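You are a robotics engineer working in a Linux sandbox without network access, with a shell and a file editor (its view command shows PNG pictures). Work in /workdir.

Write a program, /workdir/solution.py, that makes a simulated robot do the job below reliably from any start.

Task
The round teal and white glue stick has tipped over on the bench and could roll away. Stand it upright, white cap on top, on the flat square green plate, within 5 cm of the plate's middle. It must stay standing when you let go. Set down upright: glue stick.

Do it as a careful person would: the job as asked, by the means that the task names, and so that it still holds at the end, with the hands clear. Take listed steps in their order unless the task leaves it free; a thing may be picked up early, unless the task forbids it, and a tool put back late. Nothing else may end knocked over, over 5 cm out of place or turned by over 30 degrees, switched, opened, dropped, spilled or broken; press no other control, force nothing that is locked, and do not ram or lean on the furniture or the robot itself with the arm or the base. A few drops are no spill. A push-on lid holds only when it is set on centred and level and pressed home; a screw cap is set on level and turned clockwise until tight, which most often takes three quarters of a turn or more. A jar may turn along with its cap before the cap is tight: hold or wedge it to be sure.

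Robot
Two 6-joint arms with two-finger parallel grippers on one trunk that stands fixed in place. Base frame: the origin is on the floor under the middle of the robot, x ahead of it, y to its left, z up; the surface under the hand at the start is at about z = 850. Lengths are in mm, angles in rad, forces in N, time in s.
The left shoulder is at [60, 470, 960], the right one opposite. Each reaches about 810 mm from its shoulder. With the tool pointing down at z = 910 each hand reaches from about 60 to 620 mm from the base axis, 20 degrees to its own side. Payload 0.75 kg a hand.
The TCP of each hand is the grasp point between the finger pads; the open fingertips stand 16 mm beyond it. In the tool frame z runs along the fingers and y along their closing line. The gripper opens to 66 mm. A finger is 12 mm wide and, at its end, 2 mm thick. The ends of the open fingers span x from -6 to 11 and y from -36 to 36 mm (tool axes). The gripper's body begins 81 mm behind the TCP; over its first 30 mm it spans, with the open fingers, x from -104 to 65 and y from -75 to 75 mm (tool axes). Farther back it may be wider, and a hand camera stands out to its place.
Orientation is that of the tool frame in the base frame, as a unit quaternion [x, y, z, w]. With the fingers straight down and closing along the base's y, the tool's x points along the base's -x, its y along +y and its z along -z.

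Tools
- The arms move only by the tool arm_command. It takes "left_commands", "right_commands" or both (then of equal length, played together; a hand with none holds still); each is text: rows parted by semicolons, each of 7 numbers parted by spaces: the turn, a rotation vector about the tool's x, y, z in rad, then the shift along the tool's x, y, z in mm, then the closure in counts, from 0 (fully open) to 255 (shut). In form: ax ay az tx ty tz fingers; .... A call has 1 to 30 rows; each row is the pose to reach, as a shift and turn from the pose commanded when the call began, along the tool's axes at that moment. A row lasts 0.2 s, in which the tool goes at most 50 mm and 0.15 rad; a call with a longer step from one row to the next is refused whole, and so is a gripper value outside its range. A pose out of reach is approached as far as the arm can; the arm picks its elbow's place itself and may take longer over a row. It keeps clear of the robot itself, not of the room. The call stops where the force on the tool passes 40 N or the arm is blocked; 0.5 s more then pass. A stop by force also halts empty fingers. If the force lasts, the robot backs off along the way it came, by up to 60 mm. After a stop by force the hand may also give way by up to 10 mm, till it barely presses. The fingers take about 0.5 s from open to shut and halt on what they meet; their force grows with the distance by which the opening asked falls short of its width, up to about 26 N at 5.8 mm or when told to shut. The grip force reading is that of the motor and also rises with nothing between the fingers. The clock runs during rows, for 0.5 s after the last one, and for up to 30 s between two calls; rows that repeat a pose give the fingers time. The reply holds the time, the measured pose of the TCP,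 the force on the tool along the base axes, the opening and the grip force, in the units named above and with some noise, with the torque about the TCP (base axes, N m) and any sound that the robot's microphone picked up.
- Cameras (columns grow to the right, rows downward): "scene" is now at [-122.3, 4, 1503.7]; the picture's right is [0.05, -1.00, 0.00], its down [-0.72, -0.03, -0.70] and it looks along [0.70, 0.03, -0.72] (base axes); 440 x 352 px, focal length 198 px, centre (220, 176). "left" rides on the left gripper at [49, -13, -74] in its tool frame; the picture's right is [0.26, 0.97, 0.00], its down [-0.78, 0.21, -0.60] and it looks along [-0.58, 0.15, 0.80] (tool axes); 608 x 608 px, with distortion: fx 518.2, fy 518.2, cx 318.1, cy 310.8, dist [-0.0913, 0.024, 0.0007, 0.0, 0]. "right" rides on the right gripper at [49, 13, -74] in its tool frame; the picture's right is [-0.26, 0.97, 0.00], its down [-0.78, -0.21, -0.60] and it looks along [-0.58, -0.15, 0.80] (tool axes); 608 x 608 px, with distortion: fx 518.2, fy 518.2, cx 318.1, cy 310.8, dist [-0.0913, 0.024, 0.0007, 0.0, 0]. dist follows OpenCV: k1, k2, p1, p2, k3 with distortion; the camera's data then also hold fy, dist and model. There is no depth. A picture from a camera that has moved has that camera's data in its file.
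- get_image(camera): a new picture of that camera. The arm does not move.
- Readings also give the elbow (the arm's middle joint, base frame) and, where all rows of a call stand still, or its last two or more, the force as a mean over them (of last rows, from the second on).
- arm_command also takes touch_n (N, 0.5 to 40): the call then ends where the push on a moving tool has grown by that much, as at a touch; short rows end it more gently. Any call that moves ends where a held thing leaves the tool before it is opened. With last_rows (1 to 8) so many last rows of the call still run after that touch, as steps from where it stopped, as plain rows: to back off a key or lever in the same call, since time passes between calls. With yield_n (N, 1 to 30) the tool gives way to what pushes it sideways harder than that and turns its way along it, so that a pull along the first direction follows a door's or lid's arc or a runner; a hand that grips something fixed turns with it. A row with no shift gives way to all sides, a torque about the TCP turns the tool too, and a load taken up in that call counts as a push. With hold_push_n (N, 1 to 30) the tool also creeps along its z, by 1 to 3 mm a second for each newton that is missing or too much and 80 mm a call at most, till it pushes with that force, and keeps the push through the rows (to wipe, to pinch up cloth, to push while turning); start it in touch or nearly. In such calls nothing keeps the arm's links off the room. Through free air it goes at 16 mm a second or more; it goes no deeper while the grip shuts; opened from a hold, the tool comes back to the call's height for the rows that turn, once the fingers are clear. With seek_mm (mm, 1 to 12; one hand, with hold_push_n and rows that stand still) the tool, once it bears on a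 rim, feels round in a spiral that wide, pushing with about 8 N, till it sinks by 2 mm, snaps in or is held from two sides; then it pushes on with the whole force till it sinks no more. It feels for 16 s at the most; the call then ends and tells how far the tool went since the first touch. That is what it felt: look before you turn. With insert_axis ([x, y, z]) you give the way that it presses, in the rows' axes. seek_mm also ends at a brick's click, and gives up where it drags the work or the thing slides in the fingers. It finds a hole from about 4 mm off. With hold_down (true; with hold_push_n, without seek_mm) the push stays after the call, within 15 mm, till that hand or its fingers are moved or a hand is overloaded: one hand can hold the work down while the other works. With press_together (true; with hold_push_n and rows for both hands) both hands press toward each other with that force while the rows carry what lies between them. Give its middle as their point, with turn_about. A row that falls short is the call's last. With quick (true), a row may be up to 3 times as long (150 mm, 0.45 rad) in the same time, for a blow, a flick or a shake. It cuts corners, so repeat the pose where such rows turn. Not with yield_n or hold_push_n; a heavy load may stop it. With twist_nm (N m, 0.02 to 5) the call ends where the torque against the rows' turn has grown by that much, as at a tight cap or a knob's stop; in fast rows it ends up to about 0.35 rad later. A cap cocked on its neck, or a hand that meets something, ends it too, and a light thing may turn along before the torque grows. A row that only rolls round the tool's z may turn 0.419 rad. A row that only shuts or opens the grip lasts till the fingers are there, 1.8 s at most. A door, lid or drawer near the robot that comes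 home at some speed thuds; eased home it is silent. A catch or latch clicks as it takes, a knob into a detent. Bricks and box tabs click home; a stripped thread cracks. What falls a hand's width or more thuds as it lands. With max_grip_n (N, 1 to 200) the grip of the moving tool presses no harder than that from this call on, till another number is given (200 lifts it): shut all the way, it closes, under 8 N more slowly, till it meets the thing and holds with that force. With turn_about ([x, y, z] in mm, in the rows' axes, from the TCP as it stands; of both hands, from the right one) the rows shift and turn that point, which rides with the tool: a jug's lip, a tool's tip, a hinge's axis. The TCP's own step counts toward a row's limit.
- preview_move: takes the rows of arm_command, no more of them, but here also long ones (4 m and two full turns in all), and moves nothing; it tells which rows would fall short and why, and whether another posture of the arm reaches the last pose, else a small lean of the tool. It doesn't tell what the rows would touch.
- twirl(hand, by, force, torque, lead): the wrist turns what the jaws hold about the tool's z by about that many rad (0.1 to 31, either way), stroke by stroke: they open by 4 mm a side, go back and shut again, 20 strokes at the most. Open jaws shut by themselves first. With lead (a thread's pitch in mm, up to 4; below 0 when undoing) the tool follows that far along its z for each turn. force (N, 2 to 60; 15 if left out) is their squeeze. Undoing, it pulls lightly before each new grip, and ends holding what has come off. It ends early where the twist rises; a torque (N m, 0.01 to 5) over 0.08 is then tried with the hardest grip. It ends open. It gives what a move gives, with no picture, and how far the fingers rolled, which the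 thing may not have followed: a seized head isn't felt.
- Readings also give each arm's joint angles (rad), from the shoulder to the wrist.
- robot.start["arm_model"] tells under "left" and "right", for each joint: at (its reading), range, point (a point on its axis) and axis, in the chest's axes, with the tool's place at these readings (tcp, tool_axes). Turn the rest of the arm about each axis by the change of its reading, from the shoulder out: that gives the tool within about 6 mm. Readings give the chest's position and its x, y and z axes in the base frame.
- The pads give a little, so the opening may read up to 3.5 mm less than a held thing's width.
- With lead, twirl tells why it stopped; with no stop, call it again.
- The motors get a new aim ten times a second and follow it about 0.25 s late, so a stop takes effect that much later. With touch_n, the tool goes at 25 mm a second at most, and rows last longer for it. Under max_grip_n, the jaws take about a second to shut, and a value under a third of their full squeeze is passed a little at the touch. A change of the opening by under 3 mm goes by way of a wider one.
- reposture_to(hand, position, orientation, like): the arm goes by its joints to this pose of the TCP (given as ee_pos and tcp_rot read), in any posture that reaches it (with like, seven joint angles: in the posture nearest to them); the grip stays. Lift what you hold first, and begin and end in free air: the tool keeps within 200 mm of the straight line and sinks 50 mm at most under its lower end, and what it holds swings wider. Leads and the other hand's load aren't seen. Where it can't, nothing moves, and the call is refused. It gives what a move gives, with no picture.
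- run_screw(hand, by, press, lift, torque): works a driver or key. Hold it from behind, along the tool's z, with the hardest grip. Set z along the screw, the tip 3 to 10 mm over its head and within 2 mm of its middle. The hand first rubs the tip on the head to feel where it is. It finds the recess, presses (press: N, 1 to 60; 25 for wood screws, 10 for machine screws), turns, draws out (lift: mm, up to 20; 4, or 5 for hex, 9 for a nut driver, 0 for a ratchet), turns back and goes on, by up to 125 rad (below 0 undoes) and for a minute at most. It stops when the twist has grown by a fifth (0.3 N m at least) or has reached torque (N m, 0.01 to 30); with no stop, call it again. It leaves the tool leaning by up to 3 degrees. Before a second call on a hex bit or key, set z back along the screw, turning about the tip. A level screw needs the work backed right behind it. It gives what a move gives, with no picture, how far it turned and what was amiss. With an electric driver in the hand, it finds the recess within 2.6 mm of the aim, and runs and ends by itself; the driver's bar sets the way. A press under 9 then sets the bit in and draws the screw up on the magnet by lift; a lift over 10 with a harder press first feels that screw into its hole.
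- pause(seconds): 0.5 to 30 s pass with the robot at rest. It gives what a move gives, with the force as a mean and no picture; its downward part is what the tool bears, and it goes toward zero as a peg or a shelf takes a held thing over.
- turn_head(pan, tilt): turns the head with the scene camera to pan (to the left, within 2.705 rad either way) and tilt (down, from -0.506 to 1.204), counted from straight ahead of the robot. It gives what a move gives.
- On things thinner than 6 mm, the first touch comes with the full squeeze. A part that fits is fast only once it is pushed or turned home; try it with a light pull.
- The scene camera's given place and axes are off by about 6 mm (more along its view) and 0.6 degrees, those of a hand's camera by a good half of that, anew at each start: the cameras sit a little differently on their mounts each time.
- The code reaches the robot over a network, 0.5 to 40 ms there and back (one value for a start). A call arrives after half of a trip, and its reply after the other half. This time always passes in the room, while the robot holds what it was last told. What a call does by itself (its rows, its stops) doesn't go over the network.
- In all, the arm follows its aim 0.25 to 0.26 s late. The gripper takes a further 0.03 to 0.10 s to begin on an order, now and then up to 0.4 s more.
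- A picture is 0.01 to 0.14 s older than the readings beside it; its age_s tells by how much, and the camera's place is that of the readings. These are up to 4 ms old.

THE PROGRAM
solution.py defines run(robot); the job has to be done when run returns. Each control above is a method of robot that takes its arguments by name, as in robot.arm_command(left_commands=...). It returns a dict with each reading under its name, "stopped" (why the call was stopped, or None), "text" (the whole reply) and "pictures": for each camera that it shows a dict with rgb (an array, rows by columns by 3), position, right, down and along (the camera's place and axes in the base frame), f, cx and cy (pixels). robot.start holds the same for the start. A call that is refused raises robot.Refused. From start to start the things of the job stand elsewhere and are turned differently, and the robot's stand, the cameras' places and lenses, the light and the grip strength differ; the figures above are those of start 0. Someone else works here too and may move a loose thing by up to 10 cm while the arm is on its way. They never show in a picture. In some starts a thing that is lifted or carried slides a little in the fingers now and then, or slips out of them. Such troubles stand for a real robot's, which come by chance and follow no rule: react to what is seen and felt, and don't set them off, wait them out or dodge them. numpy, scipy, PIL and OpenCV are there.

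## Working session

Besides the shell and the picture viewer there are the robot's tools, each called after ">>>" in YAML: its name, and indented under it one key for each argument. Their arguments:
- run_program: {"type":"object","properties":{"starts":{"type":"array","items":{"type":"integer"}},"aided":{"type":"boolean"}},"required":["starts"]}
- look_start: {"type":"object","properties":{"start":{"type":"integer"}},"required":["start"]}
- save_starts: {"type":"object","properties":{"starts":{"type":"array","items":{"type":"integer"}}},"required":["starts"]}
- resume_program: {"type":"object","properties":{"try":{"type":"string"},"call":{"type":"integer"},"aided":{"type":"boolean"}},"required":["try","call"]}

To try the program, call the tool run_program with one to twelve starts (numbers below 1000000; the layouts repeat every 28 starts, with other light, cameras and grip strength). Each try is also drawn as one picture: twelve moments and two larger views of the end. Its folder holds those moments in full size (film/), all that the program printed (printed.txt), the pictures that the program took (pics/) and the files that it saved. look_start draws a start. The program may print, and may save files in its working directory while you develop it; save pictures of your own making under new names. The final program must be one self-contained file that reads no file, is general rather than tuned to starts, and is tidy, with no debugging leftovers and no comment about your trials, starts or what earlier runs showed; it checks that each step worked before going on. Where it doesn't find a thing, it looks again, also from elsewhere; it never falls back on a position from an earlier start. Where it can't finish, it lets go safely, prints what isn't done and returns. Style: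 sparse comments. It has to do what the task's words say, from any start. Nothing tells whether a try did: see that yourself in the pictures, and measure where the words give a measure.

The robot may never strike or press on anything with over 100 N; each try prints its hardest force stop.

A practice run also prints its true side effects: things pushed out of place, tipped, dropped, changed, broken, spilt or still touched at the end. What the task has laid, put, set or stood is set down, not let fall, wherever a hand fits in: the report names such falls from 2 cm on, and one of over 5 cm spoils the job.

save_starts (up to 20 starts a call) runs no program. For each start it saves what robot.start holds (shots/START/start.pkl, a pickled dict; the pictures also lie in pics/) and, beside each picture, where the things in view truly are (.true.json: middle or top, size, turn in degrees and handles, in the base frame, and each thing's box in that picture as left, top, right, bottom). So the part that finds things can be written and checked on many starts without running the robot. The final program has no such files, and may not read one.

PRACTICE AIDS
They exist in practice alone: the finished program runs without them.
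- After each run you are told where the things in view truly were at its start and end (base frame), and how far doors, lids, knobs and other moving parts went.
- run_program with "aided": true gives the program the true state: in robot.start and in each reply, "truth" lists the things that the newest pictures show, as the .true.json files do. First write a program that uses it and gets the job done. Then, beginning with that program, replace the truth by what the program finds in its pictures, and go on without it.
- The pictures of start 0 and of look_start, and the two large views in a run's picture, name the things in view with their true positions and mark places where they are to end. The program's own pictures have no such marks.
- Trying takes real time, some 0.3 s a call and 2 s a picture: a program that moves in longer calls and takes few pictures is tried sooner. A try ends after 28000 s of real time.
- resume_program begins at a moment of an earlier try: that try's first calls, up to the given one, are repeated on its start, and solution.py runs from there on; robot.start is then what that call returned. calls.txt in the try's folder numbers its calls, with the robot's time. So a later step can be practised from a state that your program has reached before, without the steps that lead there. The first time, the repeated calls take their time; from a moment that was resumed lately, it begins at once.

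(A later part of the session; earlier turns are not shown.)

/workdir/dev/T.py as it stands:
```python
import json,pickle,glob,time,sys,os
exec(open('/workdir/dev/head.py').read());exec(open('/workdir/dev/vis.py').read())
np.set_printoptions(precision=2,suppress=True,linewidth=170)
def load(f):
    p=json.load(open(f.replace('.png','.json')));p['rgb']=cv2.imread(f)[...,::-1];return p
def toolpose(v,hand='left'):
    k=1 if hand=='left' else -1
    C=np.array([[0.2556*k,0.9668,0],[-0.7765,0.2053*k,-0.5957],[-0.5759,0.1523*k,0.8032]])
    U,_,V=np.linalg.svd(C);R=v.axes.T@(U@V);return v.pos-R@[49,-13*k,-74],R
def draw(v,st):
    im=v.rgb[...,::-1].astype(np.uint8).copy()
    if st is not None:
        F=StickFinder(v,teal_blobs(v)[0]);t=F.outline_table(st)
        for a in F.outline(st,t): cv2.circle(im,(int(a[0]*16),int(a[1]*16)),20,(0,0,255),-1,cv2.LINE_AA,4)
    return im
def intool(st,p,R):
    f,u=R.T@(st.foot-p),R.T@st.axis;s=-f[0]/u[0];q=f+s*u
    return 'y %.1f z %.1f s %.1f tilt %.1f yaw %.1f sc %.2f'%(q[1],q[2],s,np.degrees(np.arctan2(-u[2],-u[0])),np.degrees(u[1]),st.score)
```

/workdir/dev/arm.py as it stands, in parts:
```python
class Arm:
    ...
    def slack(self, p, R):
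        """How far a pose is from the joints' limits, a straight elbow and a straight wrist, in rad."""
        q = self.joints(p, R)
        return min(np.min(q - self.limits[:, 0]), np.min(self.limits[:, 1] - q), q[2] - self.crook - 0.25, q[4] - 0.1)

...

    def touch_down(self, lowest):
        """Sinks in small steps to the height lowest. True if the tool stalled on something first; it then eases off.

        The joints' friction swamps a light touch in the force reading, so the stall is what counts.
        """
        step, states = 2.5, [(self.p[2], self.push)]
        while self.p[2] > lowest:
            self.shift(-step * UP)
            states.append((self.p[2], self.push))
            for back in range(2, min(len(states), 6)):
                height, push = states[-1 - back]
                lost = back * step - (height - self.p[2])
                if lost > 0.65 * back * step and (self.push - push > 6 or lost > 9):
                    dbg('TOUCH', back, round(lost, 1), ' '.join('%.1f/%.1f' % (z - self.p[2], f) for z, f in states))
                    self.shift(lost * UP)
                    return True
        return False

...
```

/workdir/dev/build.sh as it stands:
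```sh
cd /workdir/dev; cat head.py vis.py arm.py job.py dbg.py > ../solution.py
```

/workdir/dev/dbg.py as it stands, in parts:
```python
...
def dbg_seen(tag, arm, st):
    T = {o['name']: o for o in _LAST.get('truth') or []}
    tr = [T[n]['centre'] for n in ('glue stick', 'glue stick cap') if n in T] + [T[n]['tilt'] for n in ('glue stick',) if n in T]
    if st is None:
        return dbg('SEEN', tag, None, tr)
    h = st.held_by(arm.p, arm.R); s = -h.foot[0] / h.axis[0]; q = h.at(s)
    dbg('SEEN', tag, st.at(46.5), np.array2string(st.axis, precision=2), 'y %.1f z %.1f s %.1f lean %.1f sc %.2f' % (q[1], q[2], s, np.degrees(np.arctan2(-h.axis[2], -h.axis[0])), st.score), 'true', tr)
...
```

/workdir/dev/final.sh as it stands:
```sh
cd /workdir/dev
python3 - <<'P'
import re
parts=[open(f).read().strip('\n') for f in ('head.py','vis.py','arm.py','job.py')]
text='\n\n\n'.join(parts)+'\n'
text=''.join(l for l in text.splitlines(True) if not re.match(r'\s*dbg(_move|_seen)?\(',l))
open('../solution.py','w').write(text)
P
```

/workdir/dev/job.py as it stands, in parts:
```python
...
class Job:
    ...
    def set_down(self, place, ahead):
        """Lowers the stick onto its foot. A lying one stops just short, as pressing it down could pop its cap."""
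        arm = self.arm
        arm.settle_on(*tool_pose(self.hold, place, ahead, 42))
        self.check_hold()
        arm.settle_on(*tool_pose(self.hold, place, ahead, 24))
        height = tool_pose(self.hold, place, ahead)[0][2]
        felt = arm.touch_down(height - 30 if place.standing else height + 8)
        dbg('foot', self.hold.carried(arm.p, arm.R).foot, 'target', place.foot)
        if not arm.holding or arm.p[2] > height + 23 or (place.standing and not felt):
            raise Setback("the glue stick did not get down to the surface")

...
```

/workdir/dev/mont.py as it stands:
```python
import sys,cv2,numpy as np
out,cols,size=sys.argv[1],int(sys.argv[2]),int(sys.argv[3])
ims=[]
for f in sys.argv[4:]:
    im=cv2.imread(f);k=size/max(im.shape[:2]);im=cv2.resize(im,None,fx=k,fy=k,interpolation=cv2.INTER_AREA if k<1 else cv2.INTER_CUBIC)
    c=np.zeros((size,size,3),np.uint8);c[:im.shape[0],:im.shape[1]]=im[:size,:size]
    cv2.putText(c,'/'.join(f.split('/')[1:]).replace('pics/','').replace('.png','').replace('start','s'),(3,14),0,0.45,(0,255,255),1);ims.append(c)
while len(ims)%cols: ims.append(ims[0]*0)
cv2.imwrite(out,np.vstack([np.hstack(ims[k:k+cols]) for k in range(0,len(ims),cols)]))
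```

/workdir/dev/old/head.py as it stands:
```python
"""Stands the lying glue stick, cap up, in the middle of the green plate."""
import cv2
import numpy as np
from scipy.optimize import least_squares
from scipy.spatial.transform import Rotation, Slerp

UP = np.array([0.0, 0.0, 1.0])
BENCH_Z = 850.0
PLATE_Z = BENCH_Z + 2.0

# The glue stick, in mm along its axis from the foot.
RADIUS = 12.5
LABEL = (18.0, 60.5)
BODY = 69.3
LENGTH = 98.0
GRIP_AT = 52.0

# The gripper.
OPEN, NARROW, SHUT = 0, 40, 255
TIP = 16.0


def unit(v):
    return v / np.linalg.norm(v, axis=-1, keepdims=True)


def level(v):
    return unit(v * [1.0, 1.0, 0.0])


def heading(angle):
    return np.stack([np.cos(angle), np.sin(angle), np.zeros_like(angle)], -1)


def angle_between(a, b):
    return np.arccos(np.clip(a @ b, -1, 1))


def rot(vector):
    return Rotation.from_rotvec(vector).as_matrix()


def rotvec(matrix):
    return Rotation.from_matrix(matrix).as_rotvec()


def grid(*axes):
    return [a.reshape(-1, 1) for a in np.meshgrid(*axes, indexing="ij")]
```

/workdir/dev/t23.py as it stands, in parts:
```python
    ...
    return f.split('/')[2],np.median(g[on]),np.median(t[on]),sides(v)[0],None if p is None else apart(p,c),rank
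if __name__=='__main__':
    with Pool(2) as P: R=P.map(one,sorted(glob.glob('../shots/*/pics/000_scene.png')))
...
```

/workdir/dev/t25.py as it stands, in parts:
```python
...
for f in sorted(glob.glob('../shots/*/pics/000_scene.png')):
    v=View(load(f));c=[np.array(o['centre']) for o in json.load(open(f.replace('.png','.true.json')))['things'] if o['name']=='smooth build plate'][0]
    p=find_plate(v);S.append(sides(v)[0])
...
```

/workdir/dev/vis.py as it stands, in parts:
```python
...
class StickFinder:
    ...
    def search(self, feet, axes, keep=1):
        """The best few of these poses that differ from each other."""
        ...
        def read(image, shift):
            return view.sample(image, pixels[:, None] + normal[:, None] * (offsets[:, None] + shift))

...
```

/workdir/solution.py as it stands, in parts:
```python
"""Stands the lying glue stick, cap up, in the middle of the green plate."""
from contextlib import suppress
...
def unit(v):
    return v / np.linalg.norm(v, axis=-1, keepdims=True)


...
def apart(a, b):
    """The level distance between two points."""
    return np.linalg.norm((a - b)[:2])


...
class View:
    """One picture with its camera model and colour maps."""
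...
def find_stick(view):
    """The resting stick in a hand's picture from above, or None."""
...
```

```bash
cd /workdir/dev; sh final.sh; cp ../solution.py old/solution_v8.py; md5sum ../solution.py; cat > t26.py <<'E'
from T import *
from multiprocessing import Pool
def one(f):
    T={o['name']:o for o in json.load(open(f.replace('.png','.true.json')))['things']}
    v=View(load(f));s=f.split('/')[2]
    sc=View(load(f.replace('left','scene')));m=sc.rgb.mean((0,1))
    info=(s,float(m[0]/m[2]),float(m.mean()),float(cv2.Laplacian(sc.rgb[...,1],cv2.CV_32F).std()))
    if 'glue stick' not in T or 'glue stick cap' not in T: return info+(None,)
    c,cap=np.array(T['glue stick']['centre']),np.array(T['glue stick cap']['centre']);ax=unit(cap-c)
    st=find_stick(v)
    b=T['glue stick']['box'];whole=min(b)>3 and max(b)<604
    tl=float(np.percentile(v.tealness,99.99))
    return info+((whole,None,None,0,tl) if st is None else (whole,round(apart(st.middle,c)),round(float(st.axis@ax),2),round(float(st.score),2),tl),)
if __name__=='__main__':
    with Pool(2) as P: R=P.map(one,sorted(glob.glob('../shots/2???/pics/000_left.png')))
    L=[r for r in R if r[4]];print(len(L),'scores',np.percentile([r[4][3] for r in L],[0,5,25,50]),'teal',np.percentile([r[4][4] for r in L],[0,5,50,100]))
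    print('weak',[(r[0],r[4][:4]) for r in L if r[4][3]<0.8 or r[4][2]<0.95])
    for k,n in ((1,'cool..warm'),(2,'dark..bright'),(3,'soft..sharp')):
        o=sorted(R,key=lambda r:r[k]);print(n,[(r[0],round(r[k],2)) for r in o[:3]+o[-3:]])
    print('least teal',[(r[0],round(r[4][4],2)) for r in sorted(L,key=lambda r:r[4][4])[:4]])
E
python3 t26.py
```

```text
8c82b87c123f0fd03f702609ad60d3e0  ../solution.py
68 scores [0.   0.   0.76 0.85] teal [0.23 0.25 0.28 0.29]
weak [('2002', (True, None, None, 0)), ('2003', (True, None, None, 0)), ('2004', (True, None, None, 0)), ('2006', (True, 15, 1.0, 0.77)), ('2009', (True, None, None, 0)), ('2021', (True, None, None, 0)), ('2022', (True, 3, 1.0, 0.75)), ('2028', (True, 12, 1.0, 0.68)), ('2030', (True, 4, 1.0, 0.69)), ('2032', (True, None, None, 0)), ('2043', (True, 29, 1.0, 0.76)), ('2046', (True, 4, 1.0, 0.76)), ('2049', (True, 20, 1.0, 0.69)), ('2050', (True, 6, 1.0, 0.68)), ('2058', (True, None, None, 0)), ('2065', (True, None, None, 0)), ('2070', (True, 18, 0.99, 0.67)), ('2072', (True, None, None, 0)), ('2074', (True, 7, 1.0, 0.79)), ('2077', (True, None, None, 0))]
cool..warm [('2018', 1.0), ('2057', 1.01), ('2065', 1.03), ('2039', 1.41), ('2030', 1.43), ('2047', 1.45)]
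dark..bright [('2038', 74.49), ('2050', 76.17), ('2010', 78.85), ('2015', 119.43), ('2004', 121.67), ('2074', 135.0)]
soft..sharp [('2051', 19.63), ('2020', 19.71), ('2050', 21.19), ('2059', 58.97), ('2016', 59.02), ('2018', 62.76)]
least teal [('2035', 0.23), ('2036', 0.25), ('2043', 0.25), ('2046', 0.25)]
```

```bash
cd /workdir; python3 dev/mont.py dev/m.png 6 250 $(for s in 2002 2003 2004 2009 2021 2032 2058 2065 2072 2077 2028 2070; do echo shots/$s/pics/000_left.png; done)
```

```text
(no output)
```

View /workdir/dev/m.png

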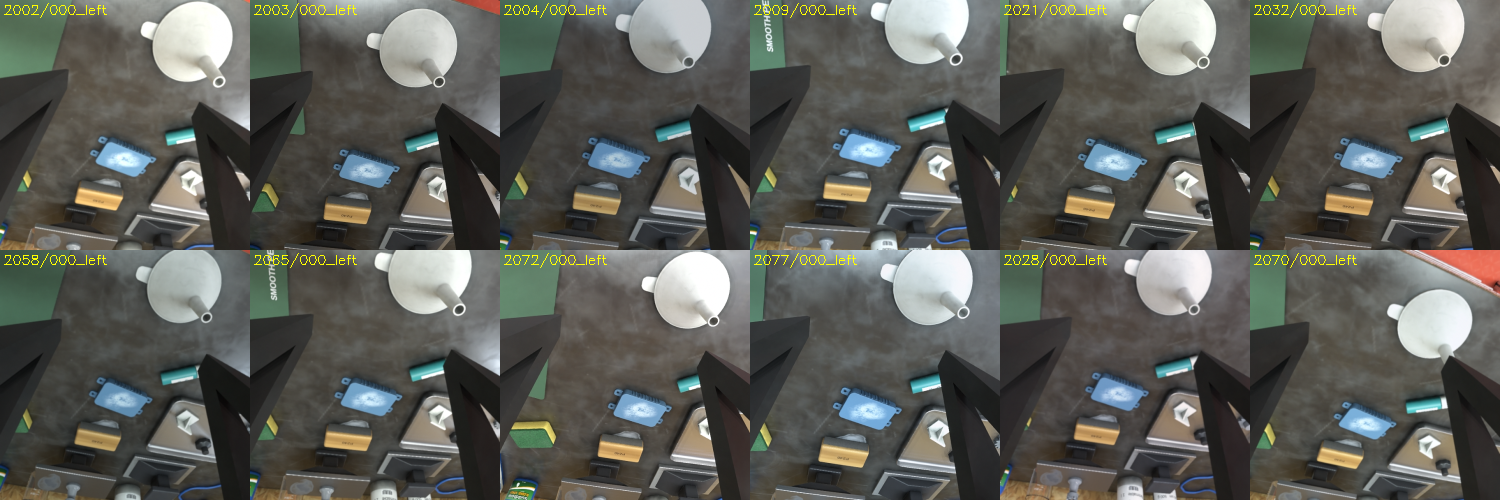

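>>> run_program:
  starts: [2029,2057,2018,2047,2030,2038,2050,2074]

```text
start 2029: the program ran to its end; ended at 73 s after 72 calls; force stops 0; side effects: none; picture: runs/046_start2029/film.png
truly, at the start (base frame, mm): glue stick middle [474.0, 270.0, 863.0], turned 33.0 degrees; smooth build plate middle [419.0, -99.0, 851.0], turned -96.0 degrees; funnel middle [327.0, 188.0, 912.0], turned -89.0 degrees; glue stick cap middle [454.0, 301.0, 863.0], turned 33.0 degrees; cured resin cover middle [580.0, 170.0, 858.0], turned -101.0 degrees; resin bracket middle [595.0, 340.0, 870.0], turned -114.0 degrees
truly, at the end (base frame, mm): glue stick middle [426.0, -103.0, 898.0], turned -48.0 degrees; smooth build plate middle [419.0, -99.0, 851.0], turned -96.0 degrees; funnel middle [327.0, 188.0, 912.0], turned -89.0 degrees; resin gear middle [595.0, 520.0, 867.0], turned -90.0 degrees; resin bracket middle [595.0, 340.0, 870.0], turned -114.0 degrees; steel drip tray middle [635.0, 430.0, 860.0], turned -90.0 degrees; microfibre cloth middle [652.0, -482.0, 853.0], its own corners [[532.0, -359.0, 853.0], [527.0, -593.0, 854.0], [764.0, -600.0, 853.0], [769.0, -366.0, 853.0]], 100% lying open; glue stick cap middle [426.0, -103.0, 935.0], turned -48.0 degrees; resin knob middle [675.0, 430.0, 871.0], turned -78.0 degrees; worn build platform middle [620.0, -730.0, 895.0], turned -90.0 degrees
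truly, parts that move: top drawer unit drawer slides from 0 (shut) to 375 (open) mm: 0 at the start, 0 to 0 on the way, 0 at the end; second drawer unit drawer slides from 0 (shut) to 375 (open) mm: 0 at the start, 0 to 0 on the way, 0 at the end
Done: the glue stick stands in the middle of the green plate.

start 2057: the program ran to its end; ended at 77 s after 74 calls; force stops 0; side effects: none; picture: runs/046_start2057/film.png
truly, at the start (base frame, mm): glue stick middle [474.0, 270.0, 863.0], turned 33.0 degrees; smooth build plate middle [419.0, -99.0, 851.0], turned -96.0 degrees; funnel middle [327.0, 188.0, 912.0], turned -89.0 degrees; glue stick cap middle [454.0, 301.0, 863.0], turned 33.0 degrees; cured resin cover middle [580.0, 170.0, 858.0], turned -101.0 degrees
truly, at the end (base frame, mm): glue stick middle [420.0, -106.0, 898.0], turned -50.0 degrees; smooth build plate middle [419.0, -99.0, 851.0], turned -96.0 degrees; funnel middle [327.0, 188.0, 912.0], turned -89.0 degrees; resin gear middle [595.0, 520.0, 867.0], turned -90.0 degrees; resin bracket middle [595.0, 340.0, 870.0], turned -114.0 degrees; steel drip tray middle [635.0, 430.0, 860.0], turned -90.0 degrees; microfibre cloth middle [652.0, -482.0, 853.0], its own corners [[532.0, -359.0, 853.0], [527.0, -593.0, 854.0], [764.0, -600.0, 853.0], [769.0, -366.0, 853.0]], 100% lying open; glue stick cap middle [420.0, -106.0, 935.0], turned -50.0 degrees; resin knob middle [675.0, 430.0, 871.0], turned -78.0 degrees; worn build platform middle [620.0, -730.0, 895.0], turned -90.0 degrees
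truly, parts that move: top drawer unit drawer slides from 0 (shut) to 375 (open) mm: 0 at the start, 0 to 0 on the way, 0 at the end; second drawer unit drawer slides from 0 (shut) to 375 (open) mm: 0 at the start, 0 to 0 on the way, 0 at the end
Done: the glue stick stands in the middle of the green plate.

start 2018: the program ran to its end; ended at 75 s after 74 calls; force stops 0; side effects: none; picture: runs/046_start2018/film.png
truly, at the start (base frame, mm): glue stick middle [474.0, 220.0, 863.0], turned 33.0 degrees; smooth build plate middle [411.0, -223.0, 851.0], turned 90.0 degrees; resin gear middle [595.0, 470.0, 867.0], turned -90.0 degrees; blow gun trigger middle [701.0, 634.0, 862.0], turned to -0.0 degrees (shut 0.0, open 12.0); blow gun middle [720.0, 655.0, 863.0], turned -90.0 degrees; scrap tub middle [700.0, -280.0, 880.0], turned -90.0 degrees; funnel middle [327.0, 138.0, 912.0], turned -89.0 degrees; support scrap middle [725.0, -253.0, 865.0], turned -60.0 degrees
truly, at the end (base frame, mm): glue stick middle [400.0, -218.0, 898.0], turned -66.0 degrees; smooth build plate middle [411.0, -223.0, 851.0], turned 90.0 degrees; glue stick cap middle [400.0, -218.0, 935.0], turned -66.0 degrees; resin gear middle [595.0, 470.0, 867.0], turned -90.0 degrees; funnel middle [327.0, 138.0, 912.0], turned -89.0 degrees; steel drip tray middle [635.0, 380.0, 860.0], turned -90.0 degrees; resin bracket middle [595.0, 290.0, 870.0], turned -114.0 degrees; microfibre cloth middle [652.0, -532.0, 853.0], its own corners [[532.0, -409.0, 853.0], [527.0, -643.0, 854.0], [764.0, -650.0, 853.0], [769.0, -416.0, 853.0]], 100% lying open; resin knob middle [675.0, 380.0, 871.0], turned -78.0 degrees
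truly, parts that move: blow gun trigger turns from 0 (shut) to 12 (open) degrees: -0 at the start, -0 to -0 on the way, -0 at the end; top drawer unit drawer slides from 0 (shut) to 375 (open) mm: 0 at the start, 0 to 0 on the way, 0 at the end; second drawer unit drawer slides from 0 (shut) to 375 (open) mm: 0 at the start, 0 to 0 on the way, 0 at the end
Done: the glue stick stands in the middle of the green plate.

start 2047: the program ran to its end; ended at 69 s after 64 calls; force stops 0; side effects: none; picture: runs/046_start2047/film.png
truly, at the start (base frame, mm): glue stick middle [524.0, 320.0, 863.0], turned 33.0 degrees; smooth build plate middle [486.0, -91.0, 851.0], turned -76.0 degrees; funnel middle [377.0, 238.0, 912.0], turned -89.0 degrees; glue stick cap middle [504.0, 351.0, 863.0], turned 33.0 degrees; cured resin cover middle [630.0, 220.0, 858.0], turned -101.0 degrees; resin bracket middle [645.0, 390.0, 870.0], turned -114.0 degrees
truly, at the end (base frame, mm): glue stick middle [463.0, -89.0, 898.0], turned -48.0 degrees; smooth build plate middle [486.0, -91.0, 851.0], turned -76.0 degrees; funnel middle [377.0, 238.0, 912.0], turned -89.0 degrees; resin bracket middle [645.0, 390.0, 870.0], turned -114.0 degrees; resin gear middle [645.0, 570.0, 867.0], turned -90.0 degrees; steel drip tray middle [685.0, 480.0, 860.0], turned -90.0 degrees; glue stick cap middle [463.0, -89.0, 935.0], turned -48.0 degrees; microfibre cloth middle [702.0, -432.0, 853.0], its own corners [[582.0, -309.0, 853.0], [577.0, -543.0, 854.0], [814.0, -550.0, 853.0], [819.0, -316.0, 853.0]], 100% lying open
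truly, parts that move: top drawer unit drawer slides from 0 (shut) to 375 (open) mm: 0 at the start, 0 to 0 on the way, 0 at the end; second drawer unit drawer slides from 0 (shut) to 375 (open) mm: 0 at the start, 0 to 0 on the way, 0 at the end
Done: the glue stick stands in the middle of the green plate.

start 2030: the program ran to its end; ended at 70 s after 68 calls; force stops 0; side effects: none; picture: runs/046_start2030/film.png
truly, at the start (base frame, mm): glue stick middle [424.0, 270.0, 863.0], turned 33.0 degrees; smooth build plate middle [388.0, -151.0, 851.0], turned -98.0 degrees; funnel middle [277.0, 188.0, 912.0], turned -89.0 degrees; glue stick cap middle [404.0, 301.0, 863.0], turned 33.0 degrees; cured resin cover middle [530.0, 170.0, 858.0], turned -101.0 degrees; resin bracket middle [545.0, 340.0, 870.0], turned -114.0 degrees
truly, at the end (base frame, mm): glue stick middle [388.0, -165.0, 898.0], turned -54.0 degrees; smooth build plate middle [388.0, -151.0, 851.0], turned -98.0 degrees; resin gear middle [545.0, 520.0, 867.0], turned -90.0 degrees; resin bracket middle [545.0, 340.0, 870.0], turned -114.0 degrees; glue stick cap middle [388.0, -165.0, 935.0], turned -54.0 degrees; funnel middle [277.0, 188.0, 912.0], turned -89.0 degrees; steel drip tray middle [585.0, 430.0, 860.0], turned -90.0 degrees; microfibre cloth middle [602.0, -482.0, 853.0], its own corners [[482.0, -359.0, 853.0], [477.0, -593.0, 854.0], [714.0, -600.0, 853.0], [719.0, -366.0, 853.0]], 100% lying open; resin knob middle [625.0, 430.0, 871.0], turned -78.0 degrees; worn build platform middle [570.0, -730.0, 895.0], turned -90.0 degrees; cured resin cover middle [530.0, 170.0, 858.0], turned -101.0 degrees; blow gun middle [670.0, 705.0,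 863.0], turned -90.0 degrees
truly, parts that move: top drawer unit drawer slides from 0 (shut) to 375 (open) mm: 0 at the start, 0 to 0 on the way, 0 at the end
Done: the glue stick stands in the middle of the green plate.

start 2038: the program ran to its end; ended at 118 s after 106 calls; force stops 0; side effects: none; picture: runs/046_start2038/film.png
truly, at the start (base frame, mm): glue stick middle [424.0, 320.0, 863.0], turned 33.0 degrees; smooth build plate middle [384.0, -101.0, 851.0], turned 70.0 degrees; funnel middle [277.0, 238.0, 912.0], turned -89.0 degrees; glue stick cap middle [404.0, 351.0, 863.0], turned 33.0 degrees; cured resin cover middle [530.0, 220.0, 858.0], turned -101.0 degrees; resin bracket middle [545.0, 390.0, 870.0], turned -114.0 degrees; sanding block middle [670.0, 200.0, 865.0], turned -90.0 degrees; steel drip tray middle [585.0, 480.0, 860.0], turned -90.0 degrees; resin knob middle [625.0, 480.0, 871.0], turned -78.0 degrees; scrap tub middle [650.0, -180.0, 880.0], turned -90.0 degrees; top drawer unit drawer middle [387.0, 280.0, 650.0], slid to 0.0 (shut 0.0, open 375.0)
truly, at the end (base frame, mm): glue stick middle [393.0, -95.0, 898.0], turned -45.0 degrees; smooth build plate middle [384.0, -101.0, 851.0], turned 70.0 degrees; funnel middle [277.0, 238.0, 912.0], turned -89.0 degrees; resin bracket middle [545.0, 390.0, 870.0], turned -114.0 degrees; resin gear middle [545.0, 570.0, 867.0], turned -90.0 degrees; steel drip tray middle [585.0, 480.0, 860.0], turned -90.0 degrees; microfibre cloth middle [602.0, -432.0, 853.0], its own corners [[482.0, -309.0, 853.0], [477.0, -543.0, 854.0], [714.0, -550.0, 853.0], [719.0, -316.0, 853.0]], 100% lying open; resin knob middle [625.0, 480.0, 871.0], turned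 -78.0 degrees; worn build platform middle [570.0, -680.0, 895.0], turned -90.0 degrees; cured resin cover middle [530.0, 220.0, 858.0], turned -101.0 degrees; glue stick cap middle [393.0, -95.0, 935.0], turned -45.0 degrees
truly, parts that move: top drawer unit drawer slides from 0 (shut) to 375 (open) mm: 0 at the start, 0 to 0 on the way, 0 at the end
Setback: the glue stick slid toward the fingertips
Done: the glue stick stands in the middle of the green plate.

start 2050: the program ran to its end; ended at 73 s after 70 calls; force stops 0; side effects: none; picture: runs/046_start2050/film.png
truly, at the start (base frame, mm): glue stick middle [445.0, 250.0, 863.0], turned -154.0 degrees; smooth build plate middle [363.0, -157.0, 851.0], turned 178.0 degrees; funnel middle [327.0, 188.0, 912.0], turned -89.0 degrees; glue stick cap middle [430.0, 283.0, 863.0], turned -154.0 degrees; cured resin cover middle [580.0, 170.0, 858.0], turned -101.0 degrees
truly, at the end (base frame, mm): glue stick middle [375.0, -163.0, 898.0], turned 113.0 degrees; smooth build plate middle [363.0, -157.0, 851.0], turned 178.0 degrees; glue stick cap middle [375.0, -163.0, 935.0], turned 113.0 degrees; funnel middle [327.0, 188.0, 912.0], turned -89.0 degrees; resin gear middle [595.0, 520.0, 867.0], turned -90.0 degrees; resin bracket middle [595.0, 340.0, 870.0], turned -114.0 degrees; steel drip tray middle [635.0, 430.0, 860.0], turned -90.0 degrees; microfibre cloth middle [652.0, -482.0, 853.0], its own corners [[532.0, -359.0, 853.0], [527.0, -593.0, 854.0], [764.0, -600.0, 853.0], [769.0, -366.0, 853.0]], 100% lying open; resin knob middle [675.0, 430.0, 871.0], turned -78.0 degrees
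truly, parts that move: top drawer unit drawer slides from 0 (shut) to 375 (open) mm: 0 at the start, 0 to 0 on the way, 0 at the end; second drawer unit drawer slides from 0 (shut) to 375 (open) mm: 0 at the start, 0 to 0 on the way, 0 at the end
Done: the glue stick stands in the middle of the green plate.

start 2074: the program ran to its end; ended at 153 s after 141 calls; force stops 0; side effects: none; picture: runs/046_start2074/film.png
truly, at the start (base frame, mm): glue stick middle [474.0, 220.0, 863.0], turned 33.0 degrees; smooth build plate middle [411.0, -223.0, 851.0], turned 90.0 degrees; funnel middle [327.0, 138.0, 912.0], turned -89.0 degrees; glue stick cap middle [454.0, 251.0, 863.0], turned 33.0 degrees; cured resin cover middle [580.0, 120.0, 858.0], turned -101.0 degrees; resin bracket middle [595.0, 290.0, 870.0], turned -114.0 degrees
truly, at the end (base frame, mm): glue stick middle [403.0, -216.0, 898.0], turned -65.0 degrees; smooth build plate middle [411.0, -223.0, 851.0], turned 90.0 degrees; glue stick cap middle [403.0, -216.0, 935.0], turned -65.0 degrees; resin gear middle [595.0, 470.0, 867.0], turned -90.0 degrees; funnel middle [327.0, 138.0, 912.0], turned -89.0 degrees; steel drip tray middle [635.0, 380.0, 860.0], turned -90.0 degrees; resin bracket middle [595.0, 290.0, 870.0], turned -114.0 degrees; microfibre cloth middle [652.0, -532.0, 853.0], its own corners [[532.0, -409.0, 853.0], [527.0, -643.0, 854.0], [764.0, -650.0, 853.0], [769.0, -416.0, 853.0]], 100% lying open; resin knob middle [675.0, 380.0, 871.0], turned -78.0 degrees
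truly, parts that move: top drawer unit drawer slides from 0 (shut) to 375 (open) mm: 0 at the start, 0 to 0 on the way, 0 at the end; second drawer unit drawer slides from 0 (shut) to 375 (open) mm: 0 at the start, 0 to 0 on the way, 0 at the end
Setback: the glue stick did not get down to the surface
Done: the glue stick stands in the middle of the green plate.
```

```bash
cd /workdir; ls runs/046_start2074/pics/*.png | xargs -n1 basename | sed 's/.png//' | tr '\n' ' '; cd dev; sh build.sh
```

```text
000_left 000_right 000_scene 005_scene 007_left 010_left 012_left 035_left 039_left 041_left 044_left 046_left 048_left 051_left 053_left 055_left 056_scene 058_left 066_left 082_scene 084_left 087_left 089_left 116_left 120_left 122_left 125_left 127_left 129_left 132_left 134_left 136_left 137_scene 139_left 159_left 163_scene 
```

>>> run_program:
  starts: [2074]

```text
start 2074: the program ran to its end; ended at 134 s after 126 calls; force stops 0; side effects: none; picture: runs/047_start2074/film.png
truly, at the start (base frame, mm): glue stick middle [474.0, 220.0, 863.0], turned 33.0 degrees; smooth build plate middle [411.0, -223.0, 851.0], turned 90.0 degrees; funnel middle [327.0, 138.0, 912.0], turned -89.0 degrees; glue stick cap middle [454.0, 251.0, 863.0], turned 33.0 degrees; cured resin cover middle [580.0, 120.0, 858.0], turned -101.0 degrees; resin bracket middle [595.0, 290.0, 870.0], turned -114.0 degrees
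truly, at the end (base frame, mm): glue stick middle [401.0, -221.0, 898.0], turned -66.0 degrees; smooth build plate middle [410.0, -221.0, 851.0], turned 90.0 degrees; glue stick cap middle [401.0, -221.0, 935.0], turned -66.0 degrees; resin gear middle [595.0, 470.0, 867.0], turned -90.0 degrees; funnel middle [327.0, 138.0, 912.0], turned -89.0 degrees; steel drip tray middle [635.0, 380.0, 860.0], turned -90.0 degrees; resin bracket middle [595.0, 290.0, 870.0], turned -114.0 degrees; microfibre cloth middle [652.0, -532.0, 853.0], its own corners [[532.0, -409.0, 853.0], [527.0, -643.0, 854.0], [764.0, -650.0, 853.0], [769.0, -416.0, 853.0]], 100% lying open; resin knob middle [675.0, 380.0, 871.0], turned -78.0 degrees
truly, parts that move: top drawer unit drawer slides from 0 (shut) to 375 (open) mm: 0 at the start, 0 to 0 on the way, 0 at the end; second drawer unit drawer slides from 0 (shut) to 375 (open) mm: 0 at the start, 0 to 0 on the way, 0 at the end
Setback: the glue stick slid toward the fingertips
Done: the glue stick stands in the middle of the green plate.
```

```bash
cd /workdir; (cd dev; sh final.sh); f=$(ls -d runs/*_start2074 | tail -1); echo $f; grep -E "TOUCH|foot|SETBACK" $f/log.txt | cut -c1-200; awk '/^foot/{exit} {a[NR]=$0} END{for(i=NR-24;i<NR;i++)print a[i]}' $f/log.txt | cut -c1-150
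```

```text
runs/047_start2074
TOUCH 2 4.8 18.2/4.3 15.7/6.1 13.9/5.7 11.7/6.8 9.3/6.4 6.6/5.7 4.5/5.6 2.0/5.5 0.2/8.0 0.0/12.2 0.0/15.3
SETBACK the glue stick slid toward the fingertips
foot [503.8 178.9 872.8] target [502.3 177.7 865.8]
TOUCH 2 4.6 18.1/5.7 15.6/5.2 14.1/5.8 11.4/5.7 8.5/6.5 5.7/6.1 3.3/6.1 0.4/6.2 0.0/9.7 0.0/13.2
TOUCH 4 9.5 28.9/4.5 23.8/2.5 23.8/4.2 22.8/3.5 20.4/3.1 17.0/3.4 14.5/5.0 13.4/4.3 10.6/4.9 7.7/3.8 5.4/4.1 2.6/3.9 0.5/4.5 -0.1/5.2 -0.1/3.7 -0.1/5.0 0.0/7.8
foot [ 408.3 -217.5  851.5] target [ 409.6 -216.   852. ]
   t 31.0 l [474.3 220.1 867.1] err [ -2.3   0.5 -10.6] [-0.1  1.4 -0. ] F [-1.3  1.6 -7.6] w 52.1 q [0.45 0.38 1.78 0.36 0.66 2.35]  []
   t 31.7 l [474.1 220.1 867.2] err [ -2.5   0.5 -12. ] [-0.1  1.4 -0. ] F [-0.5  0.8 -7.7] w 52.1 q [0.45 0.38 1.78 0.36 0.66 2.35]  []
   t 32.5 l [473.7 220.3 867.1] err [ -2.9   0.7 -13.6] [-0.1  1.5 -0.2] F [-1.6  0.5 -8.7] w 52.1 q [0.45 0.38 1.78 0.36 0.67 2.35]  []
   t 33.2 l [473.2 220.6 867.2] err [ -3.4   1.  -15. ] [ 0.1  1.6 -0.2] F [  0.6  -0.6 -10.5] w 52.1 q [0.45 0.38 1.78 0.36 0.67 2.35]  []
   t 34.0 l [473.  220.6 868.7] err [ -3.6   1.  -15. ] [ 0.1  1.7 -0. ] F [  1.    0.3 -10.4] w 52.1 q [0.45 0.37 1.78 0.35 0.67 2.36]  []
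SEEN by12 [477.1 216.8 865.9] [-0.54  0.84  0.  ] y -1.4 z 3.0 s 50.8 lean 23.2 sc 0.78 true []
   t 36.1 l [473.  220.3 869.5] err [ -3.6   0.7 -14.2] [-0.   1.7  0.1] F [ 5.4 -2.8 -1.2] w 23.4 q [0.45 0.37 1.78 0.35 0.68 2.37]  []
   t 38.9 l [474.  220.6 897.1] err [ -2.6   1.  -16.6] [0.4 1.9 0. ] F [  0.7   0.  -10.7] w 23.3 q [0.45 0.33 1.74 0.31 0.76 2.41]  []
SEEN held [476.7 215.6 889.6] [-0.54  0.84 -0.08] y 0.3 z 8.4 s 48.9 lean 18.0 sc 0.80 true []
PLACE [ 413.5 -223.6  852. ] [0. 0. 1.] [ 0.6 -0.8  0. ] plate [ 418.2 -224.4  852. ] [-4.6  0.8  0. ]
   t 41.0 l [471.9 200.6 995.9] err [ -1.2   3.3 -14.7] [0.3 2.5 0.5] F [ 2.2  0.1 -6.2] w 23.3 q [0.51 0.23 1.55 0.21 1.   2.44]  []
SEEN held [475.1 195.6 987.3] [-0.43  0.9  -0.12] y -0.0 z 9.7 s 48.6 lean 16.4 sc 0.85 true []
SETBACK the glue stick slid toward the fingertips
   t 42.8 l [474.2 219.  936.8] err [-0.2 -1.8  6.6] [-0.7 -0.7 -0.4] F [ 1.3 -1.3  5.5] w 23.3 q [0.48 0.31 1.6  0.18 0.97 2.54]  []
   t 44.0 l [474.5 220.7 917.5] err [-0.1 -1.9  6.9] [-0.9 -0.4 -0.4] F [ 1.5 -1.2  5. ] w 23.3 q [0.48 0.34 1.62 0.18 0.94 2.54]  []
SEEN held [477.1 216.7 906.6] [-0.54  0.84 -0.03] y -0.1 z 11.4 s 48.1 lean 14.9 sc 0.80 true []
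   t 45.9 l [475.2 221.4 900.2] err [ 0.5 -1.   6.2] [-1.  -0.2 -0. ] F [-0.6  1.9  4.1] w 23.3 q [0.49 0.38 1.62 0.16 0.93 2.56]  []
   t 46.6 l [475.9 221.1 897.3] err [ 1.2 -1.3  5.8] [-0.9 -0.3  0.1] F [0.5 0.7 5.2] w 23.3 q [0.49 0.38 1.62 0.15 0.92 2.56]  []
   t 47.3 l [476.5 221.2 895. ] err [ 1.8 -1.2  6. ] [-0.9 -0.3  0.1] F [ 1.9 -1.1  5.4] w 23.3 q [0.49 0.39 1.62 0.15 0.91 2.56]  []
   t 48.1 l [476.3 221.1 892.9] err [ 1.6 -1.3  6.4] [-0.8 -0.3  0.1] F [ 2.  -0.6  5.7] w 23.3 q [0.49 0.39 1.62 0.16 0.91 2.56]  []
   t 48.8 l [476.5 221.2 890.7] err [ 1.8 -1.2  6.7] [-0.8 -0.3  0.1] F [ 1.9 -1.6  6.2] w 23.3 q [0.49 0.39 1.63 0.16 0.9  2.56]  []
   t 49.5 l [476.7 221.2 889.1] err [ 2.  -1.2  7.6] [-0.8 -0.3  0.1] F [0.2 1.3 6. ] w 23.3 q [0.49 0.4  1.63 0.16 0.9  2.56]  []
   t 50.3 l [476.6 221.  887. ] err [ 1.9 -1.4  8. ] [-0.8 -0.5  0.2] F [ 1.6 -0.5  6.4] w 23.3 q [0.49 0.4  1.63 0.16 0.89 2.56]  []
   t 51.0 l [475.8 221.5 883.9] err [ 1.1 -0.9  7.4] [-0.9 -0.4  0.1] F [ 2.4 -0.2  5.6] w 23.3 q [0.49 0.4  1.64 0.16 0.88 2.56]  []
```

```bash
cd /workdir; python3 - <<'E'
import glob,re,numpy as np
np.set_printoptions(precision=1,suppress=True,linewidth=200)
def vec(s): return np.array([float(x) for x in s.split()])
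st=[];pk=[];oth=[]
for f in sorted(glob.glob('runs/0[2-4]*/log.txt')):
    L=open(f).read().split('\n')
    for i,l in enumerate(L):
        if l.startswith('TOUCH') and i and 'err [' in L[i-1]:
            e=vec(re.search(r'err \[([^\]]*)\]',L[i-1]).group(1))[2];w=float(re.search(r' w ([\d.]+)',L[i-1]).group(1))
            n=len(l.split())-3;drop=float(l.split()[3].split('/')[0])
            m=[x for x in L[i+1:i+4] if x.startswith('foot')]
            name=f.split('/')[1]
            if w>35: pk.append((e,n,drop,name))
            elif m:
                a,b=[vec(x) for x in re.findall(r'\[([^\]]*)\]',m[0])]
                (st if b[2]==852 else oth).append((round(e,1),n,drop,round(a[2]-b[2],1),name))
print('standing',len(st),'err',np.percentile([s[0] for s in st],[0,5,50,100]),'steps',np.percentile([s[1] for s in st],[0,5,50,100]),'sunk',np.percentile([s[2] for s in st],[0,5,50,100]),'foot',np.percentile([s[3] for s in st],[0,5,50,95,100]))
print(sorted(st)[:5]);print(sorted(st,key=lambda s:-s[3])[:5])
print('pick',len(pk),'err',np.percentile([s[0] for s in pk],[0,5,50,100]),'sunk',np.percentile([s[2] for s in pk],[0,5,50,100]),sorted(pk)[:4])
print('lying',sorted(oth)[:6])
E
```

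```text
standing 51 err [-3.1 -0.8 15.6 19.7] steps [10. 11. 15. 18.] sunk [13.3 16.  25.1 33.5] foot [-8.7 -7.2 -1.1  7.3  9.8]
[(np.float64(-3.1), 16, 27.5, np.float64(-3.3), '030_start114'), (np.float64(-2.4), 14, 25.4, np.float64(-0.3), '020_start8'), (np.float64(-0.9), 13, 20.5, np.float64(4.1), '034_start20'), (np.float64(-0.6), 14, 23.0, np.float64(1.2), '031_start7'), (np.float64(8.2), 17, 32.7, np.float64(-8.7), '031_start10')]
[(np.float64(15.8), 10, 13.5, np.float64(9.8), '020_start2'), (np.float64(15.2), 10, 13.3, np.float64(9.8), '038_start2'), (np.float64(17.5), 11, 14.9, np.float64(7.5), '038_start2'), (np.float64(14.3), 11, 17.5, np.float64(7.2), '033_start19'), (np.float64(18.6), 12, 17.9, np.float64(6.6), '020_start2')]
pick 95 err [ 3.3  5.5 11.1 22.9] sunk [ 0.1  3.4 13.3 30. ] [(np.float64(3.3), 8, 9.7, '033_start19'), (np.float64(3.8), 9, 11.6, '034_start20'), (np.float64(4.0), 9, 12.4, '034_start20'), (np.float64(5.4), 8, 11.4, '033_start8')]
lying [(np.float64(1.6), 7, 3.4, np.float64(23.8), '039_start1'), (np.float64(2.2), 5, 1.2, np.float64(28.8), '020_start6'), (np.float64(8.8), 17, 19.7, np.float64(13.0), '031_start13'), (np.float64(8.8), 22, 41.5, np.float64(2.0), '031_start7'), (np.float64(9.3), 22, 38.6, np.float64(2.3), '020_start8'), (np.float64(9.8), 10, 17.7, np.float64(7.1), '031_start10')]
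```

```bash
cd /workdir; python3 - <<'E'
import glob,re,numpy as np
pk=[]
for f in sorted(glob.glob('runs/0[2-4]*/log.txt')):
    L=open(f).read().split('\n')
    for i,l in enumerate(L):
        if l.startswith('TOUCH') and i and 'err [' in L[i-1] and float(re.search(r' w ([\d.]+)',L[i-1]).group(1))>35:
            m=[x for x in L[i+1:i+32] if x.startswith('SEEN by12') and ' z ' in x]
            if m: pk.append((float(l.split()[3].split('/')[0]),float(re.search(r' z (-?[\d.]+)',m[0]).group(1)),f.split('/')[1]))
print(len(pk),'least sunk',sorted(pk)[:7]);print('shallowest',sorted(pk,key=lambda p:-p[1])[:5],np.percentile([p[1] for p in pk],[5,50,95]))
E
cd dev; python3 - <<'E'
def sub(f,a,b):
    s=open(f).read();assert s.count(a)==1,(f,a,s.count(a));open(f,'w').write(s.replace(a,b))
sub('arm.py','def touch_down(self, lowest):','def touch_down(self, lowest, highest=np.inf):')
sub('arm.py','''        The joints' friction swamps a light touch in the force reading, so the stall is what counts.
''','''        The joints' friction swamps a light touch in the force reading, so the stall is what counts.
        Above the height highest it has to be a firmer one, as the joints may only be taking up their slack.
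''')
sub('arm.py','''            for back in range(2, min(len(states), 6)):
                height, push = states[-1 - back]
                lost = back * step - (height - self.p[2])
                if lost > 0.65 * back * step and (self.push - push > 6 or lost > 9):
''','''            for back in range(2, len(states)):
                height, push = states[-1 - back]
                firm = 2.5 if height > highest else 1.0
                lost = back * step - (height - self.p[2])
                if back < 6 * firm and lost > 0.65 * back * step and (self.push - push > 6 * firm or lost > 9 * firm):
''')
sub('job.py','felt = arm.touch_down(height - 30 if place.standing else height + 8)','felt = arm.touch_down(height - 30 if place.standing else height + 8, height + 15)')
E
grep -n "touch_down" arm.py job.py
```

```text
95 least sunk [(0.1, 32.5, '033_start16'), (0.7, 20.3, '033_start16'), (0.7, 26.1, '033_start16'), (2.9, 16.2, '033_start16'), (3.3, 14.8, '030_start115'), (3.5, 14.8, '032_start9'), (3.8, 15.6, '038_start9')]
shallowest [(0.1, 32.5, '033_start16'), (0.7, 26.1, '033_start16'), (0.7, 20.3, '033_start16'), (12.3, 20.1, '033_start8'), (2.9, 16.2, '033_start16')] [-1.03  5.6  15.78]
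arm.py:96:    def touch_down(self, lowest, highest=np.inf):
job.py:204:        if not arm.touch_down(BENCH_Z - 5):
job.py:282:        felt = arm.touch_down(height - 30 if place.standing else height + 8, height + 15)
job.py:301:                    arm.touch_down(BENCH_Z - 5)
```

```bash
cd /workdir; python3 - <<'E'
import re
for name,sunk in (('033_start16','0.1'),('030_start115','3.3'),('038_start9','3.8')):
    L=open(f'runs/{name}/log.txt').read().split('\n')
    for i,l in enumerate(L):
        if l.startswith('TOUCH') and l.split()[3].startswith(sunk+'/'):
            n=len(l.split())-3
            print('==',name)
            for x in L[i-n-2:i+1]: print(re.sub(r'\] \[[^\]]*\] F','] F',x.split(' q [')[0])[:120])
            print([x[:110] for x in L[i:i+40] if x.startswith('SEEN')][:2]);break
E
```

```text
== 033_start16
   t 52.9 l [470.7 103.4 883.3] err [-1.3 -3.1  7.2] F [ 2.3 -2.1  5.1] w 52.2
SEEN by12 [465.5  96.7 849.6] [0.49 0.87 0.01] y 1.5 z 37.2 s 39.3 lean 25.5 sc 0.89 true []
   t 54.3 l [476.6  99.3 878.5] err [ 1.7 -3.  15.5] F [-16.5  11.6   7.9] w 51.8
   t 55.0 l [477.1  98.9 878.4] err [ 2.2 -3.4 17.9] F [-8.9  6.4 11.2] w 51.8
   t 55.7 l [477.2  98.6 878.5] err [ 2.3 -3.7 20.5] F [-2.1  3.5 13.8] w 51.5
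   t 56.5 l [477.5  98.3 878.4] err [ 2.6 -4.  22.9] F [-6.4  5.3 15. ] w 51.5
TOUCH 3 7.4 0.1/7.9 0.0/11.2 0.1/13.8 0.0/15.0
['SEEN by12 [465.7  96.3 849.6] [0.49 0.87 0.02] y 7.4 z 32.5 s 40.8 lean 25.5 sc 0.82 true []', 'SEEN top [463.3  98.7 848.6] [0.49 0.87 0.01] y 32.3 z 213.0 s -46.0 lean 25.5 sc 0.95 true []']
== 030_start115
   t 16.0 l [516.  328.4 883.8] err [1.9 0.5 6.1] F [1.7 0.3 6.1] w 52.0
SEEN by12 [521.9 319.6 850.7] [-0.52  0.85  0.02] y -0.5 z 36.3 s 42.4 lean 25.3 sc 0.87 true []
   t 17.4 l [520.3 324.5 868. ] err [-1.6  0.7  2.7] F [-13.4   4.5   1.2] w 52.0
   t 18.2 l [521.2 324.4 865.8] err [-0.7  0.6  3. ] F [-12.7   2.8   2.2] w 52.0
   t 18.9 l [521.9 323.2 864.7] err [ 0.  -0.6  4.4] F [-6.7  1.8  4.6] w 52.0
   t 19.6 l [522.4 323.  864.8] err [ 0.5 -0.8  7. ] F [-4.3  1.8  7.6] w 52.2
   t 20.4 l [523.  323.1 864.7] err [ 1.1 -0.7  9.4] F [-4.3  3.8 13.1] w 52.5
TOUCH 2 5.0 3.3/1.2 1.1/2.2 0.0/4.6 0.1/7.6 0.0/13.1
['SEEN by12 [522.5 320.  851.6] [-0.52  0.85  0.03] y -0.8 z 14.8 s 45.5 lean 24.1 sc 0.82 true []', 'SEEN held [520.1 319.7 872.4] [-0.52  0.86  0.04] y -0.0 z 14.9 s 45.5 lean 24.2 sc 0.71 true []']
== 038_start9
   t 25.5 l [473.5 271.  890.8] err [ 0.  -2.8  6.8] F [ 2.2 -0.2  7.1] w 52.3
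SEEN by12 [478.2 273.3 857.1] [-0.58  0.81 -0.03] y -5.4 z 37.3 s 30.1 lean 25.5 sc 0.87 true []
   t 26.8 l [476.8 275.8 874.1] err [-2.9 -3.3  3.4] F [-8.2  2.5  4. ] w 52.3
   t 27.5 l [478.1 275.9 872.5] err [-1.6 -3.2  4.3] F [-4.5  0.2  4.1] w 52.3
   t 28.2 l [479.6 276.4 870.7] err [-0.1 -2.7  5. ] F [-0.9  0.5  5.8] w 52.3
   t 28.9 l [479.8 276.7 870.3] err [ 0.1 -2.4  7.1] F [-2.8  1.6  7.9] w 51.9
   t 29.6 l [480.2 276.7 870.3] err [ 0.5 -2.4  9.6] F [-4.4  3.2 14.2] w 52.6
TOUCH 2 4.6 3.8/4.0 2.2/4.1 0.4/5.8 0.0/7.9 0.0/14.2
['SEEN by12 [478.4 274.5 857.9] [-0.58  0.81 -0.03] y -0.6 z 15.6 s 44.2 lean 23.1 sc 0.82 true []', 'SEEN held [477.6 275.4 885.4] [-0.58  0.81 -0.02] y -0.3 z 17.5 s 43.8 lean 23.7 sc 0.76 true []']
```

```bash
cd /workdir/dev; cat final.sh; sh final.sh; cd ..; grep -c dbg solution.py; awk 'length>120' solution.py | wc -l; python3 -c "import solution; print('ok')"; diff solution.py dev/old/solution_v8.py; wc -l solution.py
```

```text
cd /workdir/dev
python3 - <<'P'
import re
parts=[open(f).read().strip('\n') for f in ('head.py','vis.py','arm.py','job.py')]
text='\n\n\n'.join(parts)+'\n'
text=''.join(l for l in text.splitlines(True) if not re.match(r'\s*dbg(_move|_seen)?\(',l))
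open('../solution.py','w').write(text)
P
0
0
ok
493c493
<     def touch_down(self, lowest, highest=np.inf):
---
>     def touch_down(self, lowest):
497d496
<         Above the height highest it has to be a firmer one, as the joints may only be taking up their slack.
503c502
<             for back in range(2, len(states)):
---
>             for back in range(2, min(len(states), 6)):
505d503
<                 firm = 2.5 if height > highest else 1.0
507c505
<                 if back < 6 * firm and lost > 0.65 * back * step and (self.push - push > 6 * firm or lost > 9 * firm):
---
>                 if lost > 0.65 * back * step and (self.push - push > 6 or lost > 9):
848c846
<         felt = arm.touch_down(height - 30 if place.standing else height + 8, height + 15)
---
>         felt = arm.touch_down(height - 30 if place.standing else height + 8)
921 solution.py
```

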